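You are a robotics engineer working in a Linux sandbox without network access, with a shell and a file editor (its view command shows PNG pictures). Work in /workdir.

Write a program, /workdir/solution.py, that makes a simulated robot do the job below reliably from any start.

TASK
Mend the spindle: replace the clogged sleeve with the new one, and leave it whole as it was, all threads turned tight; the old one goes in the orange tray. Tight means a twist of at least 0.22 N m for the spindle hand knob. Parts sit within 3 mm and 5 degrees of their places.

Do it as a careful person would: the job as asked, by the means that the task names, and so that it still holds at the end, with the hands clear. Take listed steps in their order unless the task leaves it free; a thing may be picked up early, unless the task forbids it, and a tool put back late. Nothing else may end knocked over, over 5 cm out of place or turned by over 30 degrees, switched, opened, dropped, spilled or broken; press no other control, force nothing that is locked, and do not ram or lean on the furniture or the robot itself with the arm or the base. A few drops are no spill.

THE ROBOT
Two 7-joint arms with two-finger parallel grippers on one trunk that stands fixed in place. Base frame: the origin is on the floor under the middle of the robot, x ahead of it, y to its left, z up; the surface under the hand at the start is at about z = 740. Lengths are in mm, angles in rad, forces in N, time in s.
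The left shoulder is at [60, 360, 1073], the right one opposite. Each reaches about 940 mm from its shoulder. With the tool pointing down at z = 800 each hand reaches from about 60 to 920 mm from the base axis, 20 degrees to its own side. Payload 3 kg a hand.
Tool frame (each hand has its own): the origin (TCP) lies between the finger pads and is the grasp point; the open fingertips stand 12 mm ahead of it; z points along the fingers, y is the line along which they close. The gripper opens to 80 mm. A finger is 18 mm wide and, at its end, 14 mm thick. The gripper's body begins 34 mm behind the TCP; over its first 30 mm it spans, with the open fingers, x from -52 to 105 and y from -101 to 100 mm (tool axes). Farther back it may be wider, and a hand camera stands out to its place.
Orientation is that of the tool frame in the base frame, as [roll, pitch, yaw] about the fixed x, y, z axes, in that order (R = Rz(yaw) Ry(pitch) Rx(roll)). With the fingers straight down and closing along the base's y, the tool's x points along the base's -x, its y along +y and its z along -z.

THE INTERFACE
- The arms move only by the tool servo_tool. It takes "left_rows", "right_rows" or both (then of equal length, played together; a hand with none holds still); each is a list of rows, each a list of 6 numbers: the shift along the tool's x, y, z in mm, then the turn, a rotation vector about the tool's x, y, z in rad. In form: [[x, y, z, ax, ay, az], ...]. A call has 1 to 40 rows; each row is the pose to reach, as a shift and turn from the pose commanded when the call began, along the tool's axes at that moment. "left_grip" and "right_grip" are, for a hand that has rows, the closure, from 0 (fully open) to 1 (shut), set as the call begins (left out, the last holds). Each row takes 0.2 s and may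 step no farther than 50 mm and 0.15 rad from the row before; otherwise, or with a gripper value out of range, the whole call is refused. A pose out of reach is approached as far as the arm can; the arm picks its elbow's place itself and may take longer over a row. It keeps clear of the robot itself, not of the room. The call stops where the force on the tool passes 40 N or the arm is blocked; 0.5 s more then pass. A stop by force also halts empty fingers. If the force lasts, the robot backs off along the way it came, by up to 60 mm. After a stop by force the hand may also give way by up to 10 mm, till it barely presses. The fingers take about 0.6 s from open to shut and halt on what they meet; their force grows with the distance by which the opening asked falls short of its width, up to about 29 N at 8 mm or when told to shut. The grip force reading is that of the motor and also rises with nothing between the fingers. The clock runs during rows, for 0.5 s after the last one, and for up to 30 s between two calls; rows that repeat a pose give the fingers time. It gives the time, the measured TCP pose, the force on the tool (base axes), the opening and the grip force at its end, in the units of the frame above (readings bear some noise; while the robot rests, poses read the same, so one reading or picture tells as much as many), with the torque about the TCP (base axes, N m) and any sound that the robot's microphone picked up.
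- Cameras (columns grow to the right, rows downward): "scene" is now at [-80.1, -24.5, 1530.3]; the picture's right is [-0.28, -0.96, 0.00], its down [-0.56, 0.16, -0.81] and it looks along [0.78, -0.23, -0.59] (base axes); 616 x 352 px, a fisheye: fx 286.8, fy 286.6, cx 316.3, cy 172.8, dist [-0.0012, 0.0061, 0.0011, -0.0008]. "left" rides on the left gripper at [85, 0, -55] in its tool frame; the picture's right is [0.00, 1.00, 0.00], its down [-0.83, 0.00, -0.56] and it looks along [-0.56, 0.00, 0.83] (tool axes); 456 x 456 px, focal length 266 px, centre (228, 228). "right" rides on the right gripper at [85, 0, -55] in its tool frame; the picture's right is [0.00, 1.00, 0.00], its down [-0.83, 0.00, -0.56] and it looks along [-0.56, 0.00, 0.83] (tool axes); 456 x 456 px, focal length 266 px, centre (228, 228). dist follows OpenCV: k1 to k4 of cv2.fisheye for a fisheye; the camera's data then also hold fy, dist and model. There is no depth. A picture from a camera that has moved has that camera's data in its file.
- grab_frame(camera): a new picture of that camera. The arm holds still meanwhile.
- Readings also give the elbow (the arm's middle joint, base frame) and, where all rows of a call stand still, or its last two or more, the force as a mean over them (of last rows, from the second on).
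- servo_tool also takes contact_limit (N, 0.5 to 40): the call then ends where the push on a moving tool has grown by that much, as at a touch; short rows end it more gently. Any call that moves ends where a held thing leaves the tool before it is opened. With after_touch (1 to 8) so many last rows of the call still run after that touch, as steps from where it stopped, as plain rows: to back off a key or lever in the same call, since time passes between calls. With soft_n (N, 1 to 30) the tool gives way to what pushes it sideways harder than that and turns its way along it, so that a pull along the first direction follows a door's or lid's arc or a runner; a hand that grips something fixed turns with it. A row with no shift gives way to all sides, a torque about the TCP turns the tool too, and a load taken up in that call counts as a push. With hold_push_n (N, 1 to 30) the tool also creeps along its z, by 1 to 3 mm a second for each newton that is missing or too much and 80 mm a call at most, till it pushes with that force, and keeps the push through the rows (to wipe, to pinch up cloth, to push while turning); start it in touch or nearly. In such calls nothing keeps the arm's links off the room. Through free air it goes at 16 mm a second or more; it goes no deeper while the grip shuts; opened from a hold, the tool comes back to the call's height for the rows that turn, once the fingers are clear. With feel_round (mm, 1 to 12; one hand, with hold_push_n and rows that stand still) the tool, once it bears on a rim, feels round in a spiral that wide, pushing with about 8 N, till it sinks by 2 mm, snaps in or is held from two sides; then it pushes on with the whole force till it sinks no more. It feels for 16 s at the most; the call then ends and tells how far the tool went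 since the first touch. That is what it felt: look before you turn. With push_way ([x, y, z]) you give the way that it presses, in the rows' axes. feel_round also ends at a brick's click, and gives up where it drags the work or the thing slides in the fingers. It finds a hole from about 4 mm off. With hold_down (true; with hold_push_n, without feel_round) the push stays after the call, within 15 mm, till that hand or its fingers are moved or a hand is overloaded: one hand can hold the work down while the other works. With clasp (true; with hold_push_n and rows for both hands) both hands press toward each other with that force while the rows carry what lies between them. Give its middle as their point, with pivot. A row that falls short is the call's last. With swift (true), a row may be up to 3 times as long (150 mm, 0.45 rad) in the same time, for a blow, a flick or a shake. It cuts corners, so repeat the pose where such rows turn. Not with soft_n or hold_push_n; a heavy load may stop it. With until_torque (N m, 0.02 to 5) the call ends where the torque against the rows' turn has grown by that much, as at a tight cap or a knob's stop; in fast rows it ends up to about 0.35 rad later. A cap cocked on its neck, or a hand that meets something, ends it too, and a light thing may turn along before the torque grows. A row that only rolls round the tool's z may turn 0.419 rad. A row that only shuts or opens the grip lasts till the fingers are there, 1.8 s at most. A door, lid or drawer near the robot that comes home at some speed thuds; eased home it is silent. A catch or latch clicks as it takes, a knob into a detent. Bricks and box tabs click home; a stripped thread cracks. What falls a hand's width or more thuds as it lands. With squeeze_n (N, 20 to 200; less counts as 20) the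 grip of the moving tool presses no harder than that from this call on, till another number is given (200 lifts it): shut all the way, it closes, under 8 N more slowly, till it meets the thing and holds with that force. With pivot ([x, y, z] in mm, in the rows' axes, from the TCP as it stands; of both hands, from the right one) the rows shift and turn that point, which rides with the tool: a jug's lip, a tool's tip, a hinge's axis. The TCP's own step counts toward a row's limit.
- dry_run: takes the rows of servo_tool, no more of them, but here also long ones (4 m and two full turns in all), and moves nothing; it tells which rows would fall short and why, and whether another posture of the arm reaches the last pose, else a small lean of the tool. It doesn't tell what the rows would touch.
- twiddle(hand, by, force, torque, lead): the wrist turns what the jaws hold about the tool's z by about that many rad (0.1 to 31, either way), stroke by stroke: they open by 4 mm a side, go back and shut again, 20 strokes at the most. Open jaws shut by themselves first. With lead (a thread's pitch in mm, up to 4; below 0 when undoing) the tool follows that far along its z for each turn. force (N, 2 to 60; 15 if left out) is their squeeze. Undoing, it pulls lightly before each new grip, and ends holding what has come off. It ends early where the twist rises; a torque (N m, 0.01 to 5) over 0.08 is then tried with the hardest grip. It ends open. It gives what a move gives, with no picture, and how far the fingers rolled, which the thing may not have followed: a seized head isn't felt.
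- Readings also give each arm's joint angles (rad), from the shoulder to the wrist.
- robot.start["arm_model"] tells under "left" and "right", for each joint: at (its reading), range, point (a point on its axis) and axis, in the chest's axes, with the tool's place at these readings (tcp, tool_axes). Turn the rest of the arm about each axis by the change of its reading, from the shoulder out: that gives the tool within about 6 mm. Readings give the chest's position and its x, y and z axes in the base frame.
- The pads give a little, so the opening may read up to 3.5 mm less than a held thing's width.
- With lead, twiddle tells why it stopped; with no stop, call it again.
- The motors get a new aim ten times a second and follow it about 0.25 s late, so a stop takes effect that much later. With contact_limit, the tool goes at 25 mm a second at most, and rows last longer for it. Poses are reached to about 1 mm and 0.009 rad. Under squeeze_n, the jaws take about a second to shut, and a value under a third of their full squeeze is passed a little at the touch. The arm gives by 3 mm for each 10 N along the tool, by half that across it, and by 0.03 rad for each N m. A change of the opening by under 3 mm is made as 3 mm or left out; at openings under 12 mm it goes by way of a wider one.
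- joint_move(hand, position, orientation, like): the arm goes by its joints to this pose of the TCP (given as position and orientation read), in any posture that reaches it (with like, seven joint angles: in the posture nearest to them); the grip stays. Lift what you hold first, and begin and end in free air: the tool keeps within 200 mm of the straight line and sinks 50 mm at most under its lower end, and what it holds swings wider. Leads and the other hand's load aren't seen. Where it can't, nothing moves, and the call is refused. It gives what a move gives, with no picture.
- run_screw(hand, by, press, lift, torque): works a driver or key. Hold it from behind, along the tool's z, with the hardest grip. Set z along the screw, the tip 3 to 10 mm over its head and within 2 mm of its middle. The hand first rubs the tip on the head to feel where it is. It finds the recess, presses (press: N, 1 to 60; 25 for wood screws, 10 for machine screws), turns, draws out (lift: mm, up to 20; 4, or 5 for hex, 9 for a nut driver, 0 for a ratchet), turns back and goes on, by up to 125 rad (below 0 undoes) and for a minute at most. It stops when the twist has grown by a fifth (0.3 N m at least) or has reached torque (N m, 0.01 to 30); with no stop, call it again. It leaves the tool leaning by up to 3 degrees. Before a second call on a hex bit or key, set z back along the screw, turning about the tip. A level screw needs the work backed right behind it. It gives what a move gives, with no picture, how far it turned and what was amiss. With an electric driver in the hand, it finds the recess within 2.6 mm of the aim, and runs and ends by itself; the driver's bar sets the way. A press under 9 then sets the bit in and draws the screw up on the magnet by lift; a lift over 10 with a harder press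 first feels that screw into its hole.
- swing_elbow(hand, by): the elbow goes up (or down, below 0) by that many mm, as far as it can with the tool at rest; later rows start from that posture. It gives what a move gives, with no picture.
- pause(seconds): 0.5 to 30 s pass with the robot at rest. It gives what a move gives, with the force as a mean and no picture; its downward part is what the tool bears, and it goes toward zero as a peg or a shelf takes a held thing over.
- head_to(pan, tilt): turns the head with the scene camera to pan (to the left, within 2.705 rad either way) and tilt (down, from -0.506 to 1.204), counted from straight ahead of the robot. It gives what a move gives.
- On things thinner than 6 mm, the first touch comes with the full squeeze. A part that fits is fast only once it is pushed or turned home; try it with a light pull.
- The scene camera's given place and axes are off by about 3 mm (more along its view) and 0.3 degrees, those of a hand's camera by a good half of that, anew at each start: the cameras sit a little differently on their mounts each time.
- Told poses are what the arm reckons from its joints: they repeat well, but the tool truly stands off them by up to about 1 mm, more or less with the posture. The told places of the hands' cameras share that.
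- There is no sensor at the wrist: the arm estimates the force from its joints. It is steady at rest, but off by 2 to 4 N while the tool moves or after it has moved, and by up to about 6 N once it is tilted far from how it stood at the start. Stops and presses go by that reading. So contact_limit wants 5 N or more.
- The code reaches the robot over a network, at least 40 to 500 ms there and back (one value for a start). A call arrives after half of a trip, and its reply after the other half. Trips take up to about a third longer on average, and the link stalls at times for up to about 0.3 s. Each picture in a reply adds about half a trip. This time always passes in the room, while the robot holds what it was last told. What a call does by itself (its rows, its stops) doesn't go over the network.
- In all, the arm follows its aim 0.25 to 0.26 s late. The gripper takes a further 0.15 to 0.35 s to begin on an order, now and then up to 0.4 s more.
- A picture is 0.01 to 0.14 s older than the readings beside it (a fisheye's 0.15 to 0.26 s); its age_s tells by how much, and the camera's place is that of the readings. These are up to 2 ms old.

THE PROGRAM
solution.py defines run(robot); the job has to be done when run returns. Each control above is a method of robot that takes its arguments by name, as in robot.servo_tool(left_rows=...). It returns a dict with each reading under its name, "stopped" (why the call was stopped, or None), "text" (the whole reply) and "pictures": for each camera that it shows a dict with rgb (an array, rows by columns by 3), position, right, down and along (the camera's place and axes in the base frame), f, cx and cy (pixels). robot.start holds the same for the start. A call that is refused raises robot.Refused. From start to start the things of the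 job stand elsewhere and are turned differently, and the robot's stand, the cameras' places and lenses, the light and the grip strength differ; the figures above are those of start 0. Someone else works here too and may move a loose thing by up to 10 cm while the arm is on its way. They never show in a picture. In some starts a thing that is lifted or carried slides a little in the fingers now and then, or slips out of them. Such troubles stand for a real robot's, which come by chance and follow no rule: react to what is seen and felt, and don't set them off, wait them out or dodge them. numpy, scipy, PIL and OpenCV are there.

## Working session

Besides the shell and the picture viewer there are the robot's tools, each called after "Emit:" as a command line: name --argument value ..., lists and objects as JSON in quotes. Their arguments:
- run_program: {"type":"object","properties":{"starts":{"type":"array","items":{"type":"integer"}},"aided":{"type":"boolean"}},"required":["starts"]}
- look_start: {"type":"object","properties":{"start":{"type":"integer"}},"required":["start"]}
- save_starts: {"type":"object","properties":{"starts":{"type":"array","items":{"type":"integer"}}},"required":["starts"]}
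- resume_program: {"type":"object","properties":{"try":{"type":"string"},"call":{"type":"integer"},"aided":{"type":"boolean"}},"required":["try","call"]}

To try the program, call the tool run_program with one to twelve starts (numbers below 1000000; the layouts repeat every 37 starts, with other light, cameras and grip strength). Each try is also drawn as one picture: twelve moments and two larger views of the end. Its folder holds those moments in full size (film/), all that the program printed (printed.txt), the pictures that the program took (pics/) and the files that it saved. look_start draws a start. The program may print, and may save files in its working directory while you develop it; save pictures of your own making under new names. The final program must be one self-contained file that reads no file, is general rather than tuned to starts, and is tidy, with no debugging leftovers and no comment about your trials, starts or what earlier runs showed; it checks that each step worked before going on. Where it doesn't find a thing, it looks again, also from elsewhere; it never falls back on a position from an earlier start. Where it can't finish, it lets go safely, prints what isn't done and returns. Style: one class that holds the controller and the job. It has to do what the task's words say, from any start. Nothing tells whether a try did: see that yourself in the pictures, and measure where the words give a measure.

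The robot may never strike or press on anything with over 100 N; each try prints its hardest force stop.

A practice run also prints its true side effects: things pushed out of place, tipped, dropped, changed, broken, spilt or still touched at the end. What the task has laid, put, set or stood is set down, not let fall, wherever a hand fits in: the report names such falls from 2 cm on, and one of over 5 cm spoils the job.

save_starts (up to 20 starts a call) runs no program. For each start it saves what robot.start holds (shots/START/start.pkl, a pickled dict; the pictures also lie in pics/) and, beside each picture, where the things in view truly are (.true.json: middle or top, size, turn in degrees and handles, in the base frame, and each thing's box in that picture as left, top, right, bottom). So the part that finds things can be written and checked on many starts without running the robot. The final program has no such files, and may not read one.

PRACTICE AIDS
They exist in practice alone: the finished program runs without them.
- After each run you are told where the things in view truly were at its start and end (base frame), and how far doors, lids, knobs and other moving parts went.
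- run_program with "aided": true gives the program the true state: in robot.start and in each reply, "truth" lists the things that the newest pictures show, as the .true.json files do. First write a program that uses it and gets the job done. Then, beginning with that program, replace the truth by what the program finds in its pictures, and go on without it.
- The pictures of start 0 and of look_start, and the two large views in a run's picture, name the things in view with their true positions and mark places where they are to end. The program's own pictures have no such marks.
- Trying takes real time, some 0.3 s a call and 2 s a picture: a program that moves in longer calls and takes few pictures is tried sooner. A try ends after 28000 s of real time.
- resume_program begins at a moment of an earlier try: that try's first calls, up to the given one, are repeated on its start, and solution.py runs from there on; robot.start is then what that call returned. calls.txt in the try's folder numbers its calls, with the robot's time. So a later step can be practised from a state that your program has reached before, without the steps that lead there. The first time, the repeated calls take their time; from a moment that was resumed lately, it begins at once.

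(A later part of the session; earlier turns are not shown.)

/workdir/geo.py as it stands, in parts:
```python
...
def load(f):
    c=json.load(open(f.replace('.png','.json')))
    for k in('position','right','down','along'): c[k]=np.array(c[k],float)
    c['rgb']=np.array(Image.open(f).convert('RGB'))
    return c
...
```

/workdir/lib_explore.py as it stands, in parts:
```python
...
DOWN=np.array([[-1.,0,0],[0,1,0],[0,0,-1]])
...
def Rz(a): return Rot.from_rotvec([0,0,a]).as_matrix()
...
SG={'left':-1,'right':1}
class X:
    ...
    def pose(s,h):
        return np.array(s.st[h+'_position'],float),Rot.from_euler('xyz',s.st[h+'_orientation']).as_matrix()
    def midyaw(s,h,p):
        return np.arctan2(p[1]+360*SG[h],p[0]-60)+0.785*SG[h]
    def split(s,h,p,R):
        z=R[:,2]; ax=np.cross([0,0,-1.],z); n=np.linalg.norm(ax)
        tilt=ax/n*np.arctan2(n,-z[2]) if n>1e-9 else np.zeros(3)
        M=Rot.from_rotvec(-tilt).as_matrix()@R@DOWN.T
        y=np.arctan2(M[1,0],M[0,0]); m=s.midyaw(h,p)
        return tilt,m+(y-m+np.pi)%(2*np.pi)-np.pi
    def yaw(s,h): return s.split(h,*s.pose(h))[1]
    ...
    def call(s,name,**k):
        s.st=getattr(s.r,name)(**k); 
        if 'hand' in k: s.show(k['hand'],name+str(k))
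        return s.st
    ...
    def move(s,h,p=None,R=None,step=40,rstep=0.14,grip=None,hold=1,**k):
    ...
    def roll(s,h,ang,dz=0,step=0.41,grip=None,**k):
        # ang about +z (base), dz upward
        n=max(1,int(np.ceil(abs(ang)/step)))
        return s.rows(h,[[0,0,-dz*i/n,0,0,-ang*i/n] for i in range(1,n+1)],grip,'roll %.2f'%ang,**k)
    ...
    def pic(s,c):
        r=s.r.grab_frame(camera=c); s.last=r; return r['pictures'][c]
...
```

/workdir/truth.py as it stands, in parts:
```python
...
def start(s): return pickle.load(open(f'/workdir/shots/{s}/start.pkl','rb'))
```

View /workdir/pics/lf.png

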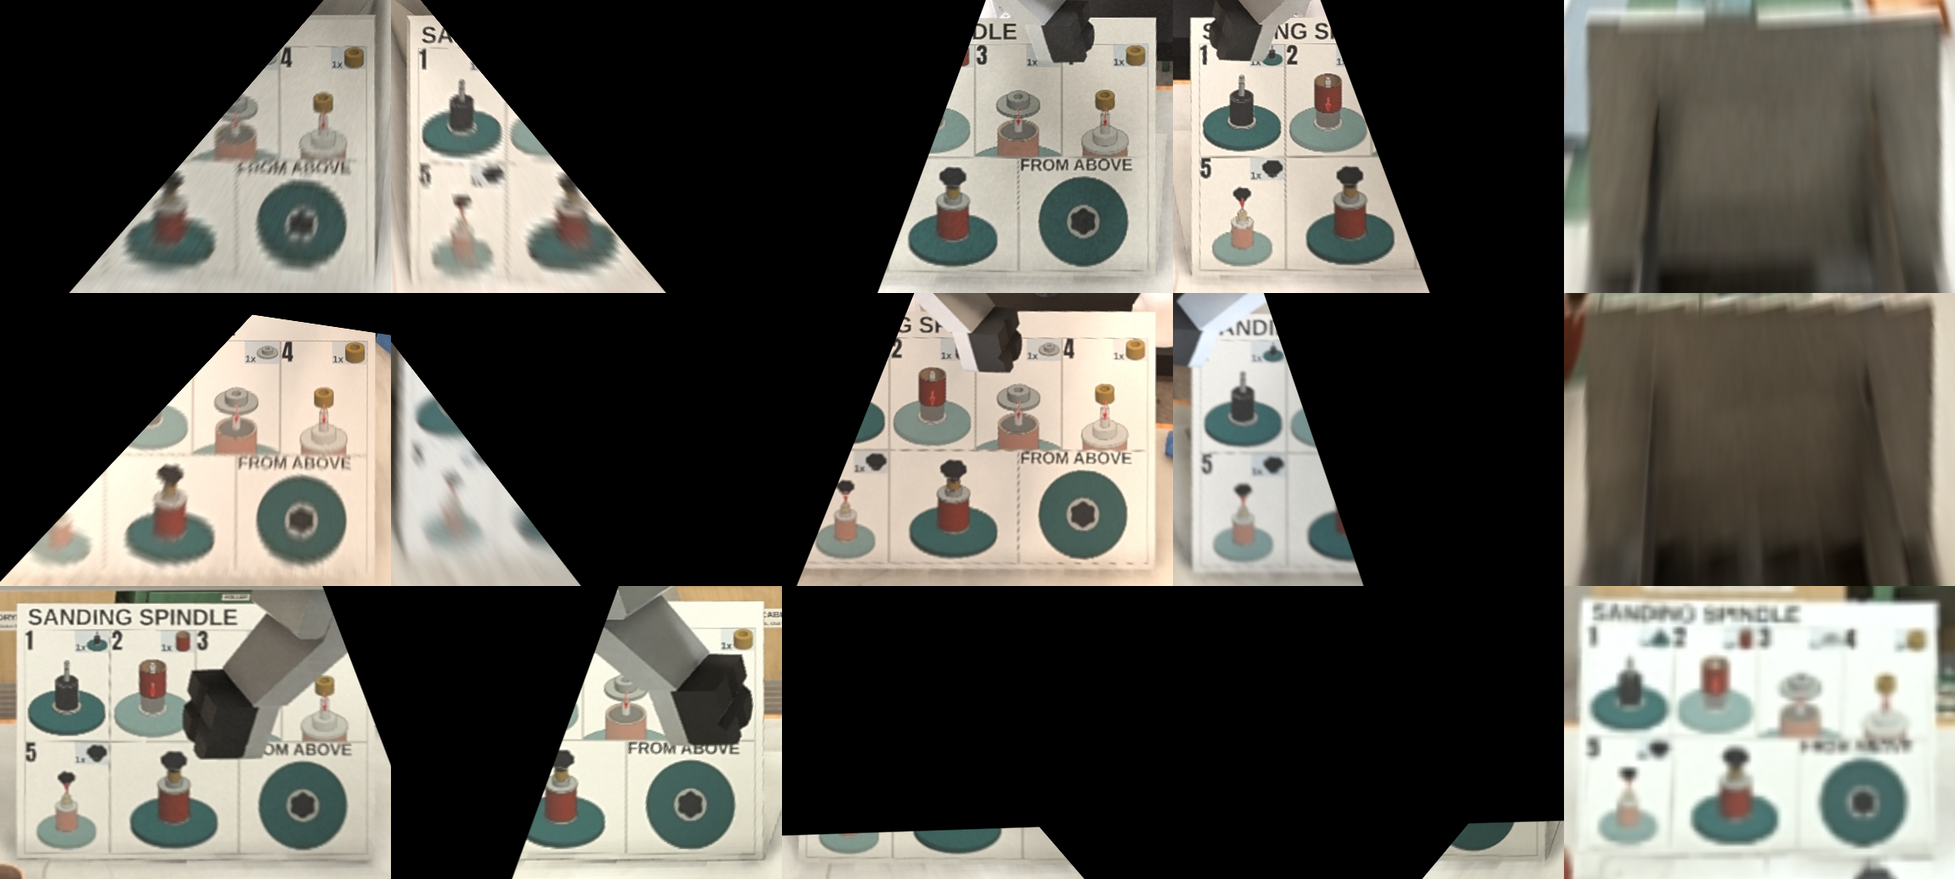

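```bash
cd /workdir && cat lib_explore.py > solution.py && cat >> solution.py <<'E'
def run(robot):
    x=X(robot); x.show=lambda *a:None
    T={t['name']:t for t in robot.start['truth']}
    log=[]
    def shot(c,tag):
        p=x.pic(c); tr={t['name']:t for t in x.last['truth']}
        T.update(tr)
        log.append(dict(tag=tag,cam=c,pic=p,truth=dict(T),pose=x.pose(c) if c!='scene' else None))
    def both(P,Y):
        rows={}
        ns=[]
        for h in P:
            p0,R0=x.pose(h); ns.append(max(np.linalg.norm(P[h]-p0)/45,abs(Y[h]-x.yaw(h))/0.14))
        n=max(1,int(np.ceil(max(ns))))
        for h in P:
            p0,R0=x.pose(h); y0=x.yaw(h)
            rows[h+'_rows']=[[float(v) for v in list(R0.T@(P[h]-p0)*i/n)+[0,0,-(Y[h]-y0)*i/n]] for i in range(1,n+1)]
        x.call('servo_tool',**rows)
    H=('left','right')
    both({h:np.array([*x.pose(h)[0][:2],1130.]) for h in H},{h:0 for h in H})
    both({h:np.array([600,-200*SG[h],1130.]) for h in H},{h:0 for h in H})
    for h in H: shot(h,'A')
    both({h:np.array([640,-200*SG[h],1130.]) for h in H},{h:np.pi*SG[h] for h in H})
    for h in H: shot(h,'B')
    both({h:np.array([400,-540*SG[h],1130.]) for h in H},{h:0 for h in H})
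    x.call('head_to',pan=0,tilt=0.85); shot('scene','S')
    c=np.array(T['sanding spindle stand']['centre'])
    h='left' if c[1]>0 else 'right'
    x.move(h,[c[0]-30,c[1],1080],DOWN)
    m=x.midyaw(h,c)
    x.move(h,[c[0],c[1],935],Rz(m-2.36)@DOWN); shot(h,'stand')
    for k in range(3):
        x.roll(h,1.57); shot(h,'stand')
    x.move(h,[c[0],c[1],895]); shot(h,'stand')
    x.roll(h,-3.14); shot(h,'stand')
    ex=[]
    def rec(tag,d):
        ex.append((tag,np.array(d,float),*x.pose(h),x.st['t'],x.st[h+'_joint angles']))
    rec('0',[0,0,0])
    x.call('pause',seconds=1); rec('pause',[0,0,0])
    for d in ([0,0,0],[0,0,0],[.3,0,0],[.3,0,0],[.3,0,0],[.3,0,0],[0,.5,0],[0,.5,0],[0,-.5,0],[0,-.5,0],[-1.2,0,0],[0,0,0]):
        x.rows(h,[d+[0,0,0]]); rec('one',d)
    for sg in (-1,1,-1,1):
        x.rows(h,[[0,0,sg*20,0,0,0]]); rec('fast',[0,0,sg*20])
        x.call('pause',seconds=1); rec('pause',[0,0,0])
    for sg in (-1,1,-1,1):
        x.rows(h,[[0,0,sg*2*i,0,0,0] for i in range(1,11)]); rec('slow',[0,0,sg*20])
    pickle.dump((log,ex),open('log.pkl','wb'))
E
```

```text
(no output)
```

Emit:
run_program --starts '[37,40,42,43,44,45,48,52,60,62,70,73]' --aided true

```text
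start 37: the program ran to its end; ended at 69 s after 48 calls; force stops 0; side effects: none; picture: runs/015_start37/film.png
truly, at the start (base frame, mm): sanding spindle stand middle [764.0, 162.0, 800.0], turned 68.0 degrees; new sleeve middle [631.0, -197.0, 773.0], turned 127.0 degrees; top flange middle [764.0, 162.0, 827.0], turned 68.0 degrees; brass spacing collar middle [764.0, 162.0, 842.0], turned 68.0 degrees; spindle hand knob middle [764.0, 162.0, 863.0], turned 68.0 degrees; clogged sleeve middle [764.0, 162.0, 791.0], turned 68.0 degrees; scrap tray top [762.0, 412.0, 744.0], turned 118.0 degrees; spindle leaflet middle [429.0, 5.0, 873.0], turned 78.0 degrees; blue cloth middle [377.0, 558.0, 759.0], its own corners [[423.0, 511.0, 741.0], [466.0, 582.0, 759.0], [284.0, 601.0, 741.0], [287.0, 457.0, 741.0]], 27% lying open; orange tray middle [762.0, 412.0, 757.0], turned 118.0 degrees; sleeve board middle [700.0, -140.0, 745.0], turned 90.0 degrees
truly, at the end (base frame, mm): sanding spindle stand middle [764.0, 162.0, 800.0], turned 68.0 degrees; new sleeve middle [631.0, -197.0, 773.0], turned 127.0 degrees; top flange middle [764.0, 162.0, 827.0], turned 68.0 degrees; brass spacing collar middle [764.0, 162.0, 842.0], turned 68.0 degrees; spindle hand knob middle [764.0, 162.0, 863.0], turned 68.0 degrees; clogged sleeve middle [764.0, 162.0, 791.0], turned 68.0 degrees; scrap tray top [762.0, 412.0, 744.0], turned 118.0 degrees; orange tray middle [762.0, 412.0, 757.0], turned 118.0 degrees; sleeve board middle [700.0, -140.0, 745.0], turned 90.0 degrees; spindle leaflet middle [429.0, 5.0, 873.0], turned 78.0 degrees

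start 40: the program ran to its end; ended at 75 s after 48 calls; force stops 0; side effects: none; picture: runs/015_start40/film.png
truly, at the start (base frame, mm): sanding spindle stand middle [755.0, -24.0, 800.0], turned -105.0 degrees; new sleeve middle [814.0, 298.0, 778.0], turned -93.0 degrees; top flange middle [755.0, -24.0, 827.0], turned -105.0 degrees; brass spacing collar middle [755.0, -24.0, 842.0], turned -105.0 degrees; spindle hand knob middle [755.0, -24.0, 863.0], turned -105.0 degrees; clogged sleeve middle [755.0, -24.0, 791.0], turned -105.0 degrees; scrap tray top [671.0, -301.0, 744.0], turned -62.0 degrees; orange tray middle [671.0, -301.0, 757.0], turned -62.0 degrees; sleeve board middle [761.0, 266.0, 745.0], turned -89.0 degrees
truly, at the end (base frame, mm): sanding spindle stand middle [755.0, -24.0, 800.0], turned -105.0 degrees; new sleeve middle [814.0, 298.0, 778.0], turned -93.0 degrees; top flange middle [755.0, -24.0, 827.0], turned -105.0 degrees; brass spacing collar middle [755.0, -24.0, 842.0], turned -105.0 degrees; spindle hand knob middle [755.0, -24.0, 863.0], turned -105.0 degrees; clogged sleeve middle [755.0, -24.0, 791.0], turned -105.0 degrees; scrap tray top [671.0, -301.0, 744.0], turned -62.0 degrees; spindle leaflet middle [1014.0, -5.0, 873.0], turned -76.0 degrees; orange tray middle [671.0, -301.0, 757.0], turned -62.0 degrees; sleeve board middle [761.0, 266.0, 745.0], turned -89.0 degrees

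start 42: the program ran to its end; ended at 62 s after 48 calls; force stops 0; side effects: none; picture: runs/015_start42/film.png
truly, at the start (base frame, mm): sanding spindle stand middle [747.0, -111.0, 800.0], turned 50.0 degrees; new sleeve middle [654.0, -353.0, 774.0], turned 102.0 degrees; top flange middle [747.0, -111.0, 827.0], turned 50.0 degrees; spindle hand knob middle [747.0, -111.0, 863.0], turned 50.0 degrees; clogged sleeve middle [747.0, -111.0, 791.0], turned 50.0 degrees; scrap tray top [762.0, 301.0, 744.0], turned 68.0 degrees; spindle leaflet middle [452.0, -44.0, 873.0], turned 97.0 degrees; orange tray middle [762.0, 301.0, 757.0], turned 68.0 degrees; blue cloth middle [377.0, 408.0, 759.0], its own corners [[423.0, 361.0, 741.0], [466.0, 432.0, 759.0], [284.0, 451.0, 741.0], [287.0, 307.0, 741.0]], 27% lying open; sleeve board middle [700.0, -290.0, 745.0], turned 90.0 degrees
truly, at the end (base frame, mm): sanding spindle stand middle [747.0, -111.0, 800.0], turned 50.0 degrees; new sleeve middle [654.0, -353.0, 774.0], turned 102.0 degrees; top flange middle [747.0, -111.0, 827.0], turned 50.0 degrees; brass spacing collar middle [747.0, -111.0, 842.0], turned 50.0 degrees; spindle hand knob middle [747.0, -111.0, 863.0], turned 50.0 degrees; clogged sleeve middle [747.0, -111.0, 791.0], turned 50.0 degrees; scrap tray top [762.0, 301.0, 744.0], turned 68.0 degrees; sleeve board middle [700.0, -290.0, 745.0], turned 90.0 degrees; spindle leaflet middle [452.0, -44.0, 873.0], turned 97.0 degrees; blue cloth middle [377.0, 408.0, 759.0], its own corners [[423.0, 361.0, 741.0], [466.0, 432.0, 759.0], [284.0, 451.0, 741.0], [287.0, 307.0, 741.0]], 27% lying open; orange tray middle [762.0, 301.0, 757.0], turned 68.0 degrees

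start 43: the program ran to its end; ended at 76 s after 48 calls; force stops 0; side effects: none; picture: runs/015_start43/film.png
truly, at the start (base frame, mm): sanding spindle stand middle [738.0, 3.0, 800.0], turned 61.0 degrees; new sleeve middle [657.0, -317.0, 778.0], turned 172.0 degrees; top flange middle [738.0, 3.0, 827.0], turned 61.0 degrees; brass spacing collar middle [738.0, 3.0, 842.0], turned 61.0 degrees; spindle hand knob middle [738.0, 3.0, 863.0], turned 61.0 degrees; clogged sleeve middle [738.0, 3.0, 791.0], turned 61.0 degrees; scrap tray top [707.0, 256.0, 744.0], turned 103.0 degrees; spindle leaflet middle [464.0, -189.0, 873.0], turned 86.0 degrees; orange tray middle [707.0, 256.0, 757.0], turned 103.0 degrees; blue cloth middle [377.0, 358.0, 759.0], its own corners [[423.0, 311.0, 741.0], [466.0, 382.0, 759.0], [284.0, 401.0, 741.0], [287.0, 257.0, 741.0]], 27% lying open; sleeve board middle [700.0, -340.0, 745.0], turned 90.0 degrees
truly, at the end (base frame, mm): sanding spindle stand middle [738.0, 3.0, 800.0], turned 61.0 degrees; new sleeve middle [657.0, -317.0, 778.0], turned 172.0 degrees; top flange middle [738.0, 3.0, 827.0], turned 61.0 degrees; brass spacing collar middle [738.0, 3.0, 842.0], turned 61.0 degrees; spindle hand knob middle [738.0, 3.0, 863.0], turned 61.0 degrees; clogged sleeve middle [738.0, 3.0, 791.0], turned 61.0 degrees; scrap tray top [707.0, 256.0, 744.0], turned 103.0 degrees; orange tray middle [707.0, 256.0, 757.0], turned 103.0 degrees; spindle leaflet middle [464.0, -189.0, 873.0], turned 86.0 degrees; sleeve board middle [700.0, -340.0, 745.0], turned 90.0 degrees

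start 44: the program ran to its end; ended at 65 s after 48 calls; force stops 0; side effects: none; picture: runs/015_start44/film.png
truly, at the start (base frame, mm): sanding spindle stand middle [752.0, 110.0, 800.0], turned 89.0 degrees; new sleeve middle [620.0, -122.0, 775.0], turned 16.0 degrees; top flange middle [752.0, 110.0, 827.0], turned 89.0 degrees; brass spacing collar middle [752.0, 110.0, 842.0], turned 89.0 degrees; spindle hand knob middle [752.0, 110.0, 863.0], turned 89.0 degrees; clogged sleeve middle [752.0, 110.0, 791.0], turned 89.0 degrees; scrap tray top [720.0, 431.0, 744.0], turned 84.0 degrees; spindle leaflet middle [479.0, 218.0, 873.0], turned 87.0 degrees; sleeve board middle [689.0, -110.0, 745.0], turned 95.0 degrees; orange tray middle [720.0, 431.0, 757.0], turned 84.0 degrees; blue cloth middle [377.0, 558.0, 759.0], its own corners [[423.0, 511.0, 741.0], [466.0, 582.0, 759.0], [284.0, 601.0, 741.0], [287.0, 457.0, 741.0]], 27% lying open
truly, at the end (base frame, mm): sanding spindle stand middle [752.0, 110.0, 800.0], turned 89.0 degrees; new sleeve middle [620.0, -122.0, 775.0], turned 16.0 degrees; top flange middle [752.0, 110.0, 827.0], turned 89.0 degrees; brass spacing collar middle [752.0, 110.0, 842.0], turned 89.0 degrees; spindle hand knob middle [752.0, 110.0, 863.0], turned 89.0 degrees; clogged sleeve middle [752.0, 110.0, 791.0], turned 89.0 degrees; scrap tray top [720.0, 431.0, 744.0], turned 84.0 degrees; sleeve board middle [689.0, -110.0, 745.0], turned 95.0 degrees; spindle leaflet middle [479.0, 218.0, 873.0], turned 87.0 degrees; orange tray middle [720.0, 431.0, 757.0], turned 84.0 degrees

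start 45: the program ran to its end; ended at 82 s after 48 calls; force stops 0; side effects: none; picture: runs/015_start45/film.png
truly, at the start (base frame, mm): sanding spindle stand middle [703.0, 72.0, 800.0], turned 74.0 degrees; new sleeve middle [677.0, -170.0, 778.0], turned 89.0 degrees; top flange middle [703.0, 72.0, 827.0], turned 74.0 degrees; brass spacing collar middle [703.0, 72.0, 842.0], turned 74.0 degrees; spindle hand knob middle [703.0, 72.0, 863.0], turned 74.0 degrees; clogged sleeve middle [703.0, 72.0, 791.0], turned 74.0 degrees; scrap tray top [701.0, 329.0, 744.0], turned 114.0 degrees; spindle leaflet middle [436.0, 147.0, 873.0], turned 102.0 degrees; orange tray middle [701.0, 329.0, 757.0], turned 114.0 degrees; blue cloth middle [377.0, 508.0, 759.0], its own corners [[423.0, 461.0, 741.0], [466.0, 532.0, 759.0], [284.0, 551.0, 741.0], [287.0, 407.0, 741.0]], 27% lying open; sleeve board middle [677.0, -170.0, 745.0], turned 89.0 degrees
truly, at the end (base frame, mm): sanding spindle stand middle [703.0, 72.0, 800.0], turned 74.0 degrees; new sleeve middle [677.0, -170.0, 778.0], turned 89.0 degrees; top flange middle [703.0, 72.0, 827.0], turned 74.0 degrees; brass spacing collar middle [703.0, 72.0, 842.0], turned 74.0 degrees; spindle hand knob middle [703.0, 72.0, 863.0], turned 74.0 degrees; clogged sleeve middle [703.0, 72.0, 791.0], turned 74.0 degrees; scrap tray top [701.0, 329.0, 744.0], turned 114.0 degrees; spindle leaflet middle [436.0, 147.0, 873.0], turned 102.0 degrees; sleeve board middle [677.0, -170.0, 745.0], turned 89.0 degrees; orange tray middle [701.0, 329.0, 757.0], turned 114.0 degrees

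start 48: the program ran to its end; ended at 67 s after 48 calls; force stops 0; side effects: none; picture: runs/015_start48/film.png
truly, at the start (base frame, mm): sanding spindle stand middle [744.0, -112.0, 800.0], turned 62.0 degrees; new sleeve middle [654.0, -319.0, 778.0], turned 121.0 degrees; top flange middle [744.0, -112.0, 827.0], turned 62.0 degrees; brass spacing collar middle [744.0, -112.0, 842.0], turned 62.0 degrees; spindle hand knob middle [744.0, -112.0, 863.0], turned 62.0 degrees; clogged sleeve middle [744.0, -112.0, 791.0], turned 62.0 degrees; scrap tray top [735.0, 266.0, 744.0], turned 78.0 degrees; orange tray middle [735.0, 266.0, 757.0], turned 78.0 degrees; spindle leaflet middle [439.0, 29.0, 873.0], turned 96.0 degrees; sleeve board middle [700.0, -290.0, 745.0], turned 90.0 degrees
truly, at the end (base frame, mm): sanding spindle stand middle [744.0, -112.0, 800.0], turned 62.0 degrees; new sleeve middle [654.0, -319.0, 778.0], turned 121.0 degrees; top flange middle [744.0, -112.0, 827.0], turned 62.0 degrees; brass spacing collar middle [744.0, -112.0, 842.0], turned 62.0 degrees; spindle hand knob middle [744.0, -112.0, 863.0], turned 62.0 degrees; clogged sleeve middle [744.0, -112.0, 791.0], turned 62.0 degrees; scrap tray top [735.0, 266.0, 744.0], turned 78.0 degrees; sleeve board middle [700.0, -290.0, 745.0], turned 90.0 degrees; spindle leaflet middle [439.0, 29.0, 873.0], turned 96.0 degrees; blue cloth middle [377.0, 408.0, 759.0], its own corners [[423.0, 361.0, 741.0], [466.0, 432.0, 759.0], [284.0, 451.0, 741.0], [287.0, 307.0, 741.0]], 27% lying open; orange tray middle [735.0, 266.0, 757.0], turned 78.0 degrees

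start 52: the program ran to its end; ended at 64 s after 48 calls; force stops 0; side effects: none; picture: runs/015_start52/film.png
truly, at the start (base frame, mm): sanding spindle stand middle [651.0, 110.0, 800.0], turned -65.0 degrees; new sleeve middle [818.0, 281.0, 778.0], turned -124.0 degrees; top flange middle [651.0, 110.0, 827.0], turned -65.0 degrees; brass spacing collar middle [651.0, 110.0, 842.0], turned -65.0 degrees; spindle hand knob middle [651.0, 110.0, 863.0], turned -65.0 degrees; clogged sleeve middle [651.0, 110.0, 791.0], turned -65.0 degrees; scrap tray top [697.0, -253.0, 744.0], turned -108.0 degrees; orange tray middle [697.0, -253.0, 757.0], turned -108.0 degrees; sleeve board middle [768.0, 281.0, 745.0], turned -87.0 degrees
truly, at the end (base frame, mm): sanding spindle stand middle [651.0, 110.0, 800.0], turned -65.0 degrees; new sleeve middle [818.0, 281.0, 778.0], turned -124.0 degrees; top flange middle [651.0, 110.0, 827.0], turned -65.0 degrees; brass spacing collar middle [651.0, 110.0, 842.0], turned -65.0 degrees; spindle hand knob middle [651.0, 110.0, 863.0], turned -65.0 degrees; clogged sleeve middle [651.0, 110.0, 791.0], turned -65.0 degrees; scrap tray top [697.0, -253.0, 744.0], turned -108.0 degrees; sleeve board middle [768.0, 281.0, 745.0], turned -87.0 degrees; spindle leaflet middle [993.0, 95.0, 873.0], turned -87.0 degrees; orange tray middle [697.0, -253.0, 757.0], turned -108.0 degrees

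start 60: the program ran to its end; ended at 78 s after 48 calls; force stops 0; side effects: none; picture: runs/015_start60/film.png
truly, at the start (base frame, mm): sanding spindle stand middle [731.0, 44.0, 800.0], turned 168.0 degrees; new sleeve middle [677.0, -208.0, 778.0], turned 90.0 degrees; top flange middle [731.0, 44.0, 827.0], turned 168.0 degrees; brass spacing collar middle [731.0, 44.0, 842.0], turned 168.0 degrees; spindle hand knob middle [731.0, 44.0, 863.0], turned 168.0 degrees; clogged sleeve middle [731.0, 44.0, 791.0], turned 168.0 degrees; scrap tray top [700.0, 341.0, 744.0], turned 105.0 degrees; orange tray middle [700.0, 341.0, 757.0], turned 105.0 degrees; spindle leaflet middle [467.0, 16.0, 873.0], turned 98.0 degrees; blue cloth middle [377.0, 458.0, 759.0], its own corners [[423.0, 411.0, 741.0], [466.0, 482.0, 759.0], [284.0, 501.0, 741.0], [287.0, 357.0, 741.0]], 27% lying open; sleeve board middle [677.0, -208.0, 745.0], turned 90.0 degrees
truly, at the end (base frame, mm): sanding spindle stand middle [731.0, 44.0, 800.0], turned 168.0 degrees; new sleeve middle [677.0, -208.0, 778.0], turned 90.0 degrees; top flange middle [731.0, 44.0, 827.0], turned 168.0 degrees; brass spacing collar middle [731.0, 44.0, 842.0], turned 168.0 degrees; spindle hand knob middle [731.0, 44.0, 863.0], turned 168.0 degrees; clogged sleeve middle [731.0, 44.0, 791.0], turned 168.0 degrees; scrap tray top [700.0, 341.0, 744.0], turned 105.0 degrees; spindle leaflet middle [467.0, 16.0, 873.0], turned 98.0 degrees; sleeve board middle [677.0, -208.0, 745.0], turned 90.0 degrees; orange tray middle [700.0, 341.0, 757.0], turned 105.0 degrees

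start 62: the program ran to its end; ended at 71 s after 48 calls; force stops 0; side effects: none; picture: runs/015_start62/film.png
truly, at the start (base frame, mm): sanding spindle stand middle [699.0, 199.0, 800.0], turned 61.0 degrees; new sleeve middle [635.0, -190.0, 774.0], turned -88.0 degrees; top flange middle [699.0, 199.0, 827.0], turned 61.0 degrees; brass spacing collar middle [699.0, 199.0, 842.0], turned 61.0 degrees; spindle hand knob middle [699.0, 199.0, 863.0], turned 61.0 degrees; clogged sleeve middle [699.0, 199.0, 791.0], turned 61.0 degrees; scrap tray top [763.0, 446.0, 744.0], turned 87.0 degrees; spindle leaflet middle [451.0, 212.0, 873.0], turned 86.0 degrees; sleeve board middle [685.0, -131.0, 745.0], turned 90.0 degrees; blue cloth middle [377.0, 558.0, 759.0], its own corners [[423.0, 511.0, 741.0], [466.0, 582.0, 759.0], [284.0, 601.0, 741.0], [287.0, 457.0, 741.0]], 27% lying open
truly, at the end (base frame, mm): sanding spindle stand middle [699.0, 199.0, 800.0], turned 61.0 degrees; new sleeve middle [635.0, -190.0, 774.0], turned -88.0 degrees; top flange middle [699.0, 199.0, 827.0], turned 61.0 degrees; brass spacing collar middle [699.0, 199.0, 842.0], turned 61.0 degrees; spindle hand knob middle [699.0, 199.0, 863.0], turned 61.0 degrees; clogged sleeve middle [699.0, 199.0, 791.0], turned 61.0 degrees; scrap tray top [763.0, 446.0, 744.0], turned 87.0 degrees; spindle leaflet middle [451.0, 212.0, 873.0], turned 86.0 degrees; orange tray middle [763.0, 446.0, 757.0], turned 87.0 degrees; sleeve board middle [685.0, -131.0, 745.0], turned 90.0 degrees

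start 70: the program ran to its end; ended at 64 s after 48 calls; force stops 0; side effects: none; picture: runs/015_start70/film.png
truly, at the start (base frame, mm): sanding spindle stand middle [768.0, -15.0, 800.0], turned 70.0 degrees; new sleeve middle [628.0, -347.0, 774.0], turned 167.0 degrees; top flange middle [768.0, -15.0, 827.0], turned 70.0 degrees; brass spacing collar middle [768.0, -15.0, 842.0], turned 70.0 degrees; spindle hand knob middle [768.0, -15.0, 863.0], turned 70.0 degrees; clogged sleeve middle [768.0, -15.0, 791.0], turned 70.0 degrees; scrap tray top [768.0, 225.0, 744.0], turned 88.0 degrees; spindle leaflet middle [446.0, -40.0, 873.0], turned 82.0 degrees; orange tray middle [768.0, 225.0, 757.0], turned 88.0 degrees; blue cloth middle [377.0, 358.0, 759.0], its own corners [[423.0, 311.0, 741.0], [466.0, 382.0, 759.0], [284.0, 401.0, 741.0], [287.0, 257.0, 741.0]], 27% lying open; sleeve board middle [700.0, -340.0, 745.0], turned 90.0 degrees
truly, at the end (base frame, mm): sanding spindle stand middle [768.0, -15.0, 800.0], turned 70.0 degrees; new sleeve middle [628.0, -347.0, 774.0], turned 167.0 degrees; top flange middle [768.0, -15.0, 827.0], turned 70.0 degrees; brass spacing collar middle [768.0, -15.0, 842.0], turned 70.0 degrees; spindle hand knob middle [768.0, -15.0, 863.0], turned 70.0 degrees; clogged sleeve middle [768.0, -15.0, 791.0], turned 70.0 degrees; scrap tray top [768.0, 225.0, 744.0], turned 88.0 degrees; orange tray middle [768.0, 225.0, 757.0], turned 88.0 degrees; spindle leaflet middle [446.0, -40.0, 873.0], turned 82.0 degrees; sleeve board middle [700.0, -340.0, 745.0], turned 90.0 degrees; blue cloth middle [377.0, 358.0, 759.0], its own corners [[423.0, 311.0, 741.0], [466.0, 382.0, 759.0],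 [284.0, 401.0, 741.0], [287.0, 257.0, 741.0]], 27% lying open

start 73: the program ran to its end; ended at 64 s after 48 calls; force stops 0; side effects: none; picture: runs/015_start73/film.png
truly, at the start (base frame, mm): sanding spindle stand middle [630.0, 76.0, 800.0], turned -89.0 degrees; new sleeve middle [700.0, 240.0, 778.0], turned -90.0 degrees; top flange middle [630.0, 76.0, 827.0], turned -89.0 degrees; brass spacing collar middle [630.0, 76.0, 842.0], turned -89.0 degrees; spindle hand knob middle [630.0, 76.0, 863.0], turned -89.0 degrees; clogged sleeve middle [630.0, 76.0, 791.0], turned -89.0 degrees; scrap tray top [645.0, -289.0, 744.0], turned -101.0 degrees; sleeve board middle [700.0, 240.0, 745.0], turned -90.0 degrees; orange tray middle [645.0, -289.0, 757.0], turned -101.0 degrees
truly, at the end (base frame, mm): sanding spindle stand middle [630.0, 76.0, 800.0], turned -89.0 degrees; new sleeve middle [700.0, 240.0, 778.0], turned -90.0 degrees; top flange middle [630.0, 76.0, 827.0], turned -89.0 degrees; brass spacing collar middle [630.0, 76.0, 842.0], turned -89.0 degrees; spindle hand knob middle [630.0, 76.0, 863.0], turned -89.0 degrees; clogged sleeve middle [630.0, 76.0, 791.0], turned -89.0 degrees; scrap tray top [645.0, -289.0, 744.0], turned -101.0 degrees; sleeve board middle [700.0, 240.0, 745.0], turned -90.0 degrees; spindle leaflet middle [900.0, 15.0, 873.0], turned -86.0 degrees; orange tray middle [645.0, -289.0, 757.0], turned -101.0 degrees
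```

```bash
cd /workdir && cat > t2.py <<'E'
import numpy as np,pickle
from scipy.spatial.transform import Rotation as Rot
np.set_printoptions(precision=1,suppress=True,linewidth=200)
for s in (37,45,73):
    log,ex=pickle.load(open(f'runs/015_start{s}/log.pkl','rb'))
    p0,R0=ex[0][2:4]; cmd=np.zeros(3); print(s)
    for tag,d,p,R,t,q in ex:
        cmd+=d
        print('%6s'%tag,d,'err',R0.T@(p-p0)-cmd,'rot mrad',1000*Rot.from_matrix(R0.T@R).as_rotvec(),t)
E
python t2.py
```

```text
37
     0 [0. 0. 0.] err [0. 0. 0.] rot mrad [0. 0. 0.] 35.6
 pause [0. 0. 0.] err [ 0.5 -0.   0.4] rot mrad [ 0. -0. -7.] 37.5
   one [0. 0. 0.] err [ 0.5 -0.1  0.4] rot mrad [ 0. -0. -7.] 38.3
   one [0. 0. 0.] err [ 0.5 -0.1  0.5] rot mrad [ 0. -0. -7.] 39.1
   one [0.3 0.  0. ] err [ 0.2 -0.1  0.4] rot mrad [ 0. -0. -7.] 40.0
   one [0.3 0.  0. ] err [ 0.7 -0.4  0.5] rot mrad [ 0. -0. -7.] 40.9
   one [0.3 0.  0. ] err [ 0.4 -0.4  0.4] rot mrad [ 0. -0. -7.] 41.7
   one [0.3 0.  0. ] err [ 0.1 -0.4  0.4] rot mrad [ 0. -0. -7.] 42.5
   one [0.  0.5 0. ] err [ 0.1 -0.9  0.4] rot mrad [ 0. -0. -7.] 43.4
   one [0.  0.5 0. ] err [ 0.7 -0.6  0.4] rot mrad [ 0. -0. -7.] 44.2
   one [ 0.  -0.5  0. ] err [ 0.7 -0.   0.2] rot mrad [ 0. -0. -7.] 45.1
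   one [ 0.  -0.5  0. ] err [ 0.4 -0.5  0.4] rot mrad [ 0. -0. -7.] 45.9
   one [-1.2  0.   0. ] err [ 0.4 -0.2  0.3] rot mrad [ 0. -0. -7.] 46.8
   one [0. 0. 0.] err [ 0.4 -0.2  0.3] rot mrad [ 0. -0. -7.] 47.7
  fast [  0.   0. -20.] err [ 0.8 -0.3  0.6] rot mrad [ 0. -0. -7.] 48.5
 pause [0. 0. 0.] err [ 0.6 -0.2  0.2] rot mrad [ 0. -0. -7.] 50.2
  fast [ 0.  0. 20.] err [ 0.3 -0.6  0.4] rot mrad [ 0. -0. -5.] 51.0
 pause [0. 0. 0.] err [ 0.5 -0.8  0.4] rot mrad [ 0. -0. -7.] 52.7
  fast [  0.   0. -20.] err [ 0.8 -1.2  0.6] rot mrad [ 0. -0. -7.] 53.5
 pause [0. 0. 0.] err [ 0.7 -1.1  0.4] rot mrad [ 0. -0. -7.] 55.2
  fast [ 0.  0. 20.] err [ 0.2 -0.8  0.4] rot mrad [ 0. -0. -5.] 56.2
 pause [0. 0. 0.] err [ 0.3 -0.8  0.4] rot mrad [ 0. -0. -7.] 57.9
  slow [  0.   0. -20.] err [ 0.5 -0.   0. ] rot mrad [ 0. -0. -5.] 60.5
  slow [ 0.  0. 20.] err [ 0.5 -0.2  0. ] rot mrad [ 0. -0. -5.] 63.2
  slow [  0.   0. -20.] err [ 1.  -0.3 -0.3] rot mrad [ 0. -0. -5.] 65.8
  slow [ 0.  0. 20.] err [ 0.1 -0.1  0. ] rot mrad [ 0. -0. -5.] 68.5
45
     0 [0. 0. 0.] err [0. 0. 0.] rot mrad [0. 0. 0.] 41.3
 pause [0. 0. 0.] err [-0.2  0.1  0.1] rot mrad [ 0.   1.1 -9. ] 43.9
   one [0. 0. 0.] err [-0.2  0.1  0.1] rot mrad [ 0.   1.1 -9. ] 45.0
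   one [0. 0. 0.] err [-0.2  0.1  0.1] rot mrad [ 0.   1.1 -9. ] 46.1
   one [0.3 0.  0. ] err [-0.5  0.1  0.1] rot mrad [ 0.   1.1 -9. ] 47.3
   one [0.3 0.  0. ] err [-0.8  0.1  0.1] rot mrad [ 0.   1.1 -9. ] 48.4
   one [0.3 0.  0. ] err [-0.2 -0.2  0. ] rot mrad [ 0.   1.1 -9. ] 49.5
   one [0.3 0.  0. ] err [-0.5 -0.2  0. ] rot mrad [ 0.   1.1 -9. ] 50.6
   one [0.  0.5 0. ] err [-0.3  0.1  0.1] rot mrad [ 0.   1.1 -9. ] 51.8
   one [0.  0.5 0. ] err [-0.2 -0.5  0. ] rot mrad [ 0.   1.1 -9. ] 52.9
   one [ 0.  -0.5  0. ] err [-0.2  0.   0. ] rot mrad [ 0.   1.1 -9. ] 54.1
   one [ 0.  -0.5  0. ] err [-0.2  0.5  0. ] rot mrad [ 0.   1.1 -9. ] 55.2
   one [-1.2  0.   0. ] err [-0.2 -0.  -0.2] rot mrad [ 0.   1.1 -9. ] 56.4
   one [0. 0. 0.] err [-0.1 -0.  -0.1] rot mrad [ 0.   1.1 -9. ] 57.5
  fast [  0.   0. -20.] err [-0.   0.2  0.3] rot mrad [ 0.   1.1 -9. ] 58.6
 pause [0. 0. 0.] err [-0.2  0.1  0.1] rot mrad [ 0.   1.1 -9. ] 60.6
  fast [ 0.  0. 20.] err [-0.5  0.1  0.4] rot mrad [ 0.   1.1 -9. ] 61.7
 pause [0. 0. 0.] err [-0.3  0.   0.3] rot mrad [ 0.   1.1 -9. ] 63.6
  fast [  0.   0. -20.] err [0.8 0.1 0.4] rot mrad [ 0.   1.1 -9. ] 64.7
 pause [0. 0. 0.] err [-0.3  0.1  0.1] rot mrad [ 0.   1.1 -9. ] 66.6
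  fast [ 0.  0. 20.] err [-0.7  0.3 -0.1] rot mrad [ 0.   1.1 -9. ] 67.7
 pause [0. 0. 0.] err [-0.4  0.2  0.1] rot mrad [ 0.   1.1 -9. ] 69.6
  slow [  0.   0. -20.] err [0.2 0.  0.3] rot mrad [ 0.   1.1 -9. ] 72.5
  slow [ 0.  0. 20.] err [-0.2  0.1  0.2] rot mrad [ 0.   1.1 -9. ] 75.5
  slow [  0.   0. -20.] err [-0.2  0.1  0.2] rot mrad [ 0.   1.1 -9. ] 78.4
  slow [ 0.  0. 20.] err [-0.1  0.6  0. ] rot mrad [ 0.   1.1 -9. ] 81.3
73
     0 [0. 0. 0.] err [0. 0. 0.] rot mrad [0. 0. 0.] 33.7
 pause [0. 0. 0.] err [ 0.2 -0.   0.3] rot mrad [  2.2  -1.  -11. ] 35.4
   one [0. 0. 0.] err [ 0.2 -0.   0.3] rot mrad [  2.2  -1.  -11. ] 36.1
   one [0. 0. 0.] err [ 0.2 -0.   0.3] rot mrad [  2.2  -1.  -11. ] 36.9
   one [0.3 0.  0. ] err [-0.1 -0.   0.3] rot mrad [  2.2  -1.  -11. ] 37.7
   one [0.3 0.  0. ] err [-0.   1.3  0.1] rot mrad [  0.  -1. -11.] 38.5
   one [0.3 0.  0. ] err [0.1 0.4 0.3] rot mrad [  2.2  -1.  -11. ] 39.2
   one [0.3 0.  0. ] err [-0.5  0.5  0.3] rot mrad [  2.2  -1.  -11. ] 40.0
   one [0.  0.5 0. ] err [-0.5 -0.1  0.3] rot mrad [  2.2  -1.  -11. ] 40.8
   one [0.  0.5 0. ] err [0.1 0.6 0.4] rot mrad [  0.  -1. -11.] 41.5
   one [ 0.  -0.5  0. ] err [0.  1.  0.4] rot mrad [  2.2  -1.  -11. ] 42.3
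   one [ 0.  -0.5  0. ] err [-0.3  0.4  0.5] rot mrad [  2.2  -1.  -11. ] 43.1
   one [-1.2  0.   0. ] err [-0.3  1.1  0.2] rot mrad [  0.  -1. -11.] 43.8
   one [0. 0. 0.] err [-0.2  1.   0.3] rot mrad [  2.2  -1.  -11. ] 44.6
  fast [  0.   0. -20.] err [-0.1 -0.3  0.9] rot mrad [  2.2  -1.  -11. ] 45.4
 pause [0. 0. 0.] err [-0.2 -0.1  0.7] rot mrad [  2.2  -1.  -11. ] 47.0
  fast [ 0.  0. 20.] err [-0.3  0.6  0.3] rot mrad [  2.2  -1.  -11. ] 47.7
 pause [0. 0. 0.] err [0.  0.5 0.5] rot mrad [  2.2  -1.  -11. ] 49.3
  fast [  0.   0. -20.] err [0.3 0.7 0.7] rot mrad [  0.  -1. -11.] 50.1
 pause [0. 0. 0.] err [-0.1  0.6  1. ] rot mrad [  0.  -1. -11.] 51.6
  fast [ 0.  0. 20.] err [-0.3  0.6  0.2] rot mrad [  0.  -1. -11.] 52.4
 pause [0. 0. 0.] err [-0.2  0.5  0.2] rot mrad [  0.  -1. -11.] 54.0
  slow [  0.   0. -20.] err [0.7 0.2 0.3] rot mrad [  0.  -1. -11.] 56.5
  slow [ 0.  0. 20.] err [0.5 0.3 0.8] rot mrad [  2.2  -1.  -11. ] 59.1
  slow [  0.   0. -20.] err [-0.1  0.2  0.9] rot mrad [  0.  -1. -11.] 61.7
  slow [ 0.  0. 20.] err [0.3 0.3 0.9] rot mrad [  2.2  -1.  -11. ] 64.3
```

```bash
cd /workdir && for r in runs/00[4-9]* runs/01[0-3]*; do echo $r $(ls $r/pics/*.png 2>/dev/null | wc -l); done; python - <<'E'
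import glob,json,numpy as np
from PIL import Image, ImageDraw
fs=[f for r in sorted(glob.glob('runs/0*_start[24]')) for f in sorted(glob.glob(r+'/pics/*.png')) if 'scene' not in f and '000_' not in f]
print(len(fs))
W=Image.new('RGB',(200*10,200*((len(fs)+9)//10)))
for k,f in enumerate(fs):
    i=Image.open(f).convert('RGB').resize((200,200)); ImageDraw.Draw(i).text((2,2),f[5:8]+' '+f.split('/')[-1][:5],fill=(255,0,255)); W.paste(i,(200*(k%10),200*(k//10)))
W.save('pics/all_old.png')
E
```

```text
runs/004_start4 17
runs/005_start2 16
runs/006_start2 23
runs/007_start2 19
runs/008_start2 28
runs/009_start2 12
runs/010_start2 28
runs/011_start2 32
runs/012_start2 47
runs/013_start2 19
232
```

View /workdir/pics/all_old.png

```text
read_image /workdir/pics/all_old.png failed: ret.returncode=1, ret.stderr=b'convert: the picture is 2000x4800 pixels; each side may be at most 4096\n'
```

```bash
cd /workdir && python - <<'E'
import glob,json,numpy as np
from PIL import Image, ImageDraw
fs=[f for r in sorted(glob.glob('runs/00[4-9]_start[24]')+glob.glob('runs/010*')) for f in sorted(glob.glob(r+'/pics/*.png')) if 'scene' not in f and '000_' not in f]
print(len(fs))
W=Image.new('RGB',(130*14,130*((len(fs)+13)//14)))
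for k,f in enumerate(fs):
    i=Image.open(f).convert('RGB').resize((130,130)); ImageDraw.Draw(i).text((2,2),f[5:8]+' '+f.split('/')[-1][:5],fill=(255,0,255)); W.paste(i,(130*(k%14),130*(k//14)))
W.save('pics/all_old.png')
E
```

```text
134
```

View /workdir/pics/all_old.png

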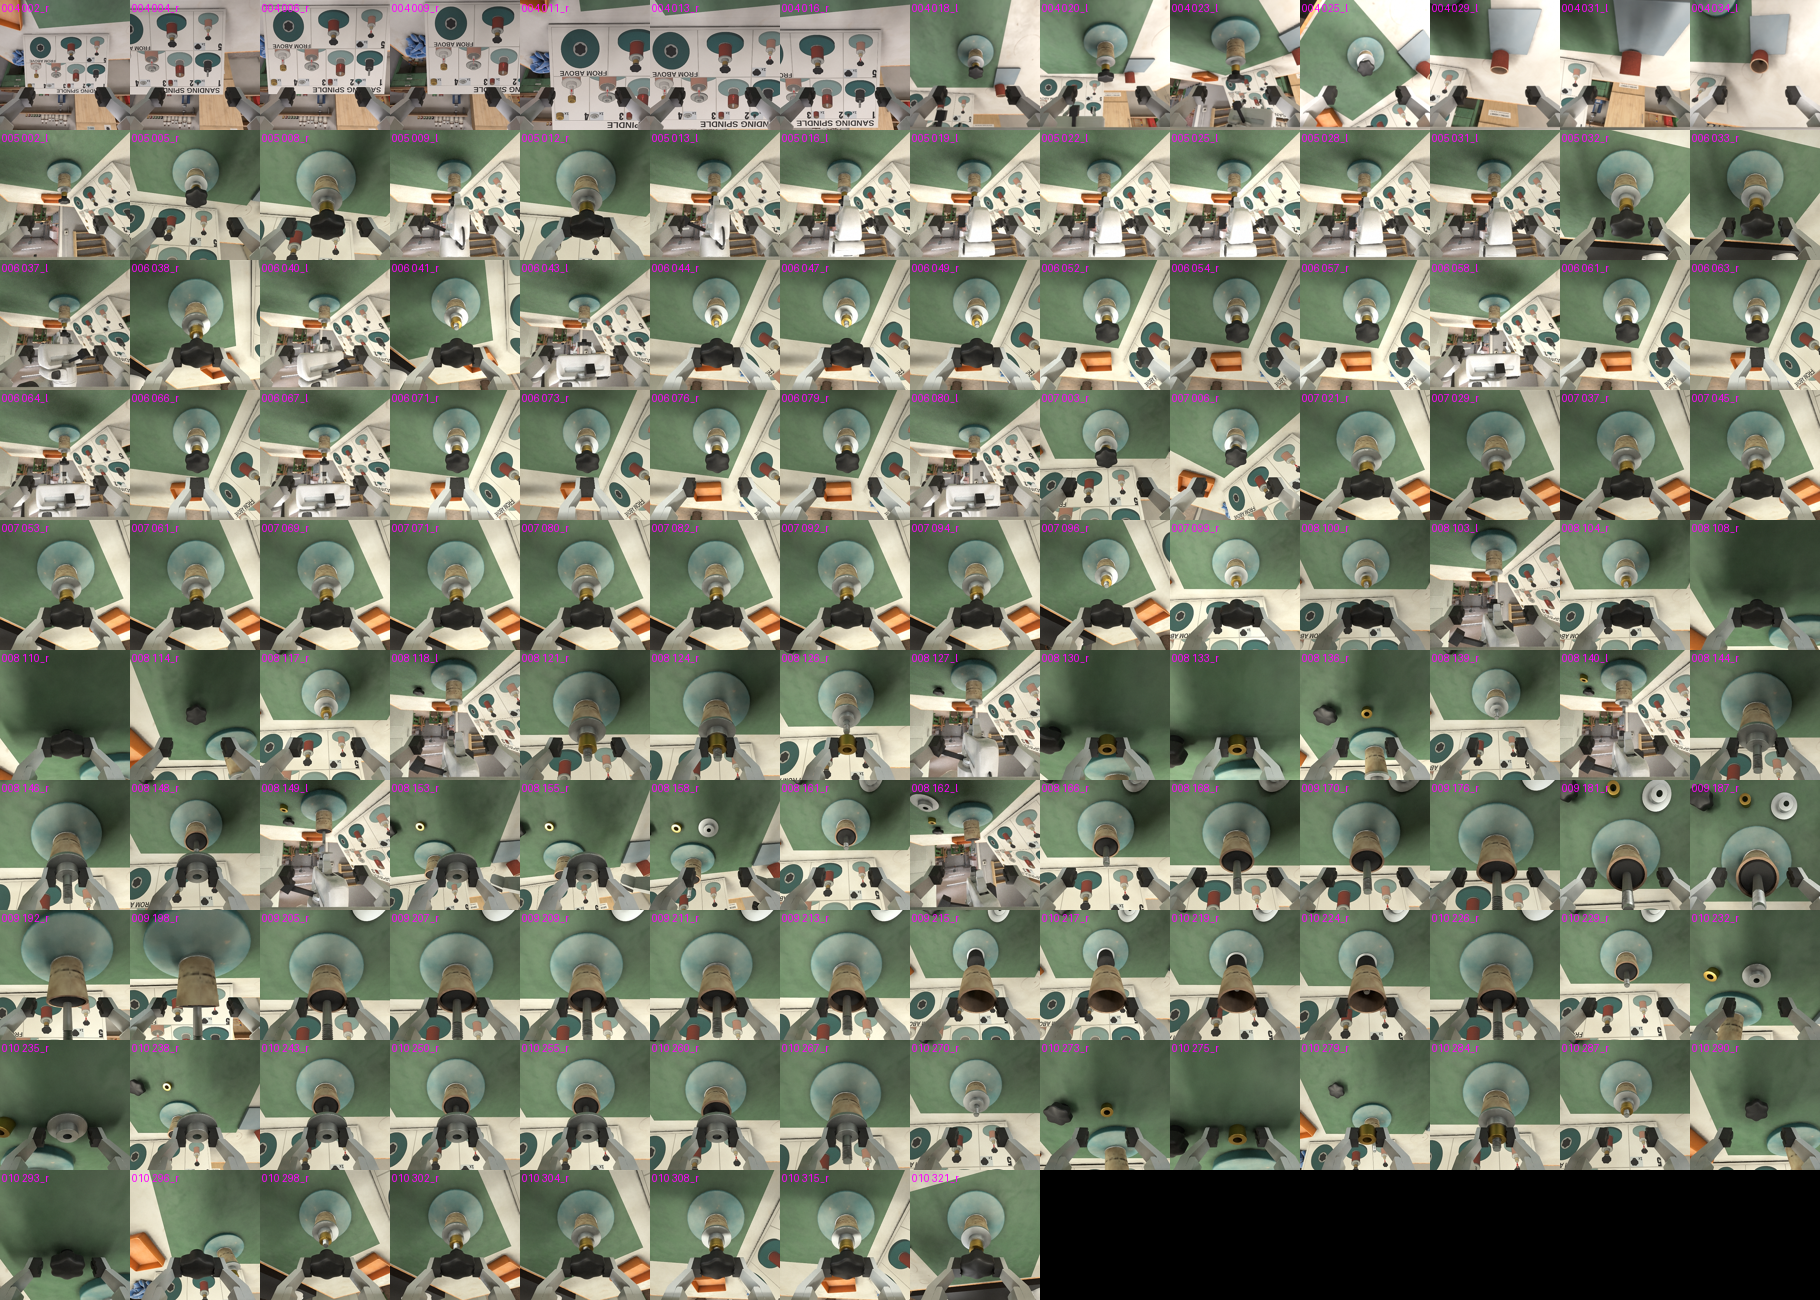

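```bash
cd /workdir && python - <<'E'
from PIL import Image
L=[('007_start2/pics/099_right',(128,110,328,400)),('008_start2/pics/118_left',(60,40,260,330)),('008_start2/pics/126_right',(128,110,328,400)),('008_start2/pics/148_right',(128,110,328,400)),('009_start2/pics/187_right',(150,0,456,444)),('010_start2/pics/217_right',(128,70,328,360)),('010_start2/pics/293_right',(128,140,328,430)),('008_start2/pics/162_left',(0,0,200,290))]
W=Image.new('RGB',(500*4,725*2))
for k,(f,c) in enumerate(L):
    import numpy as np
    i=Image.open('runs/'+f+'.png').convert('RGB').crop(c).resize((500,725),Image.BICUBIC)
    i=Image.fromarray((255*(np.array(i)/255.)**0.7).astype(np.uint8))
    W.paste(i,(500*(k%4),725*(k//4)))
W.save('pics/zoom.png')
E
cat runs/010_start2/pics/293_right.json
```

```text
{"position": [386.9, -150.6, 817.5], "right": [-0.0007, 1.0, 0.0003], "down": [0.8267, 0.0004, 0.5627], "along": [0.5627, 0.0007, -0.8267], "f": 266.4, "cx": 228.0, "cy": 228.0, "age_s": 0.054}
```

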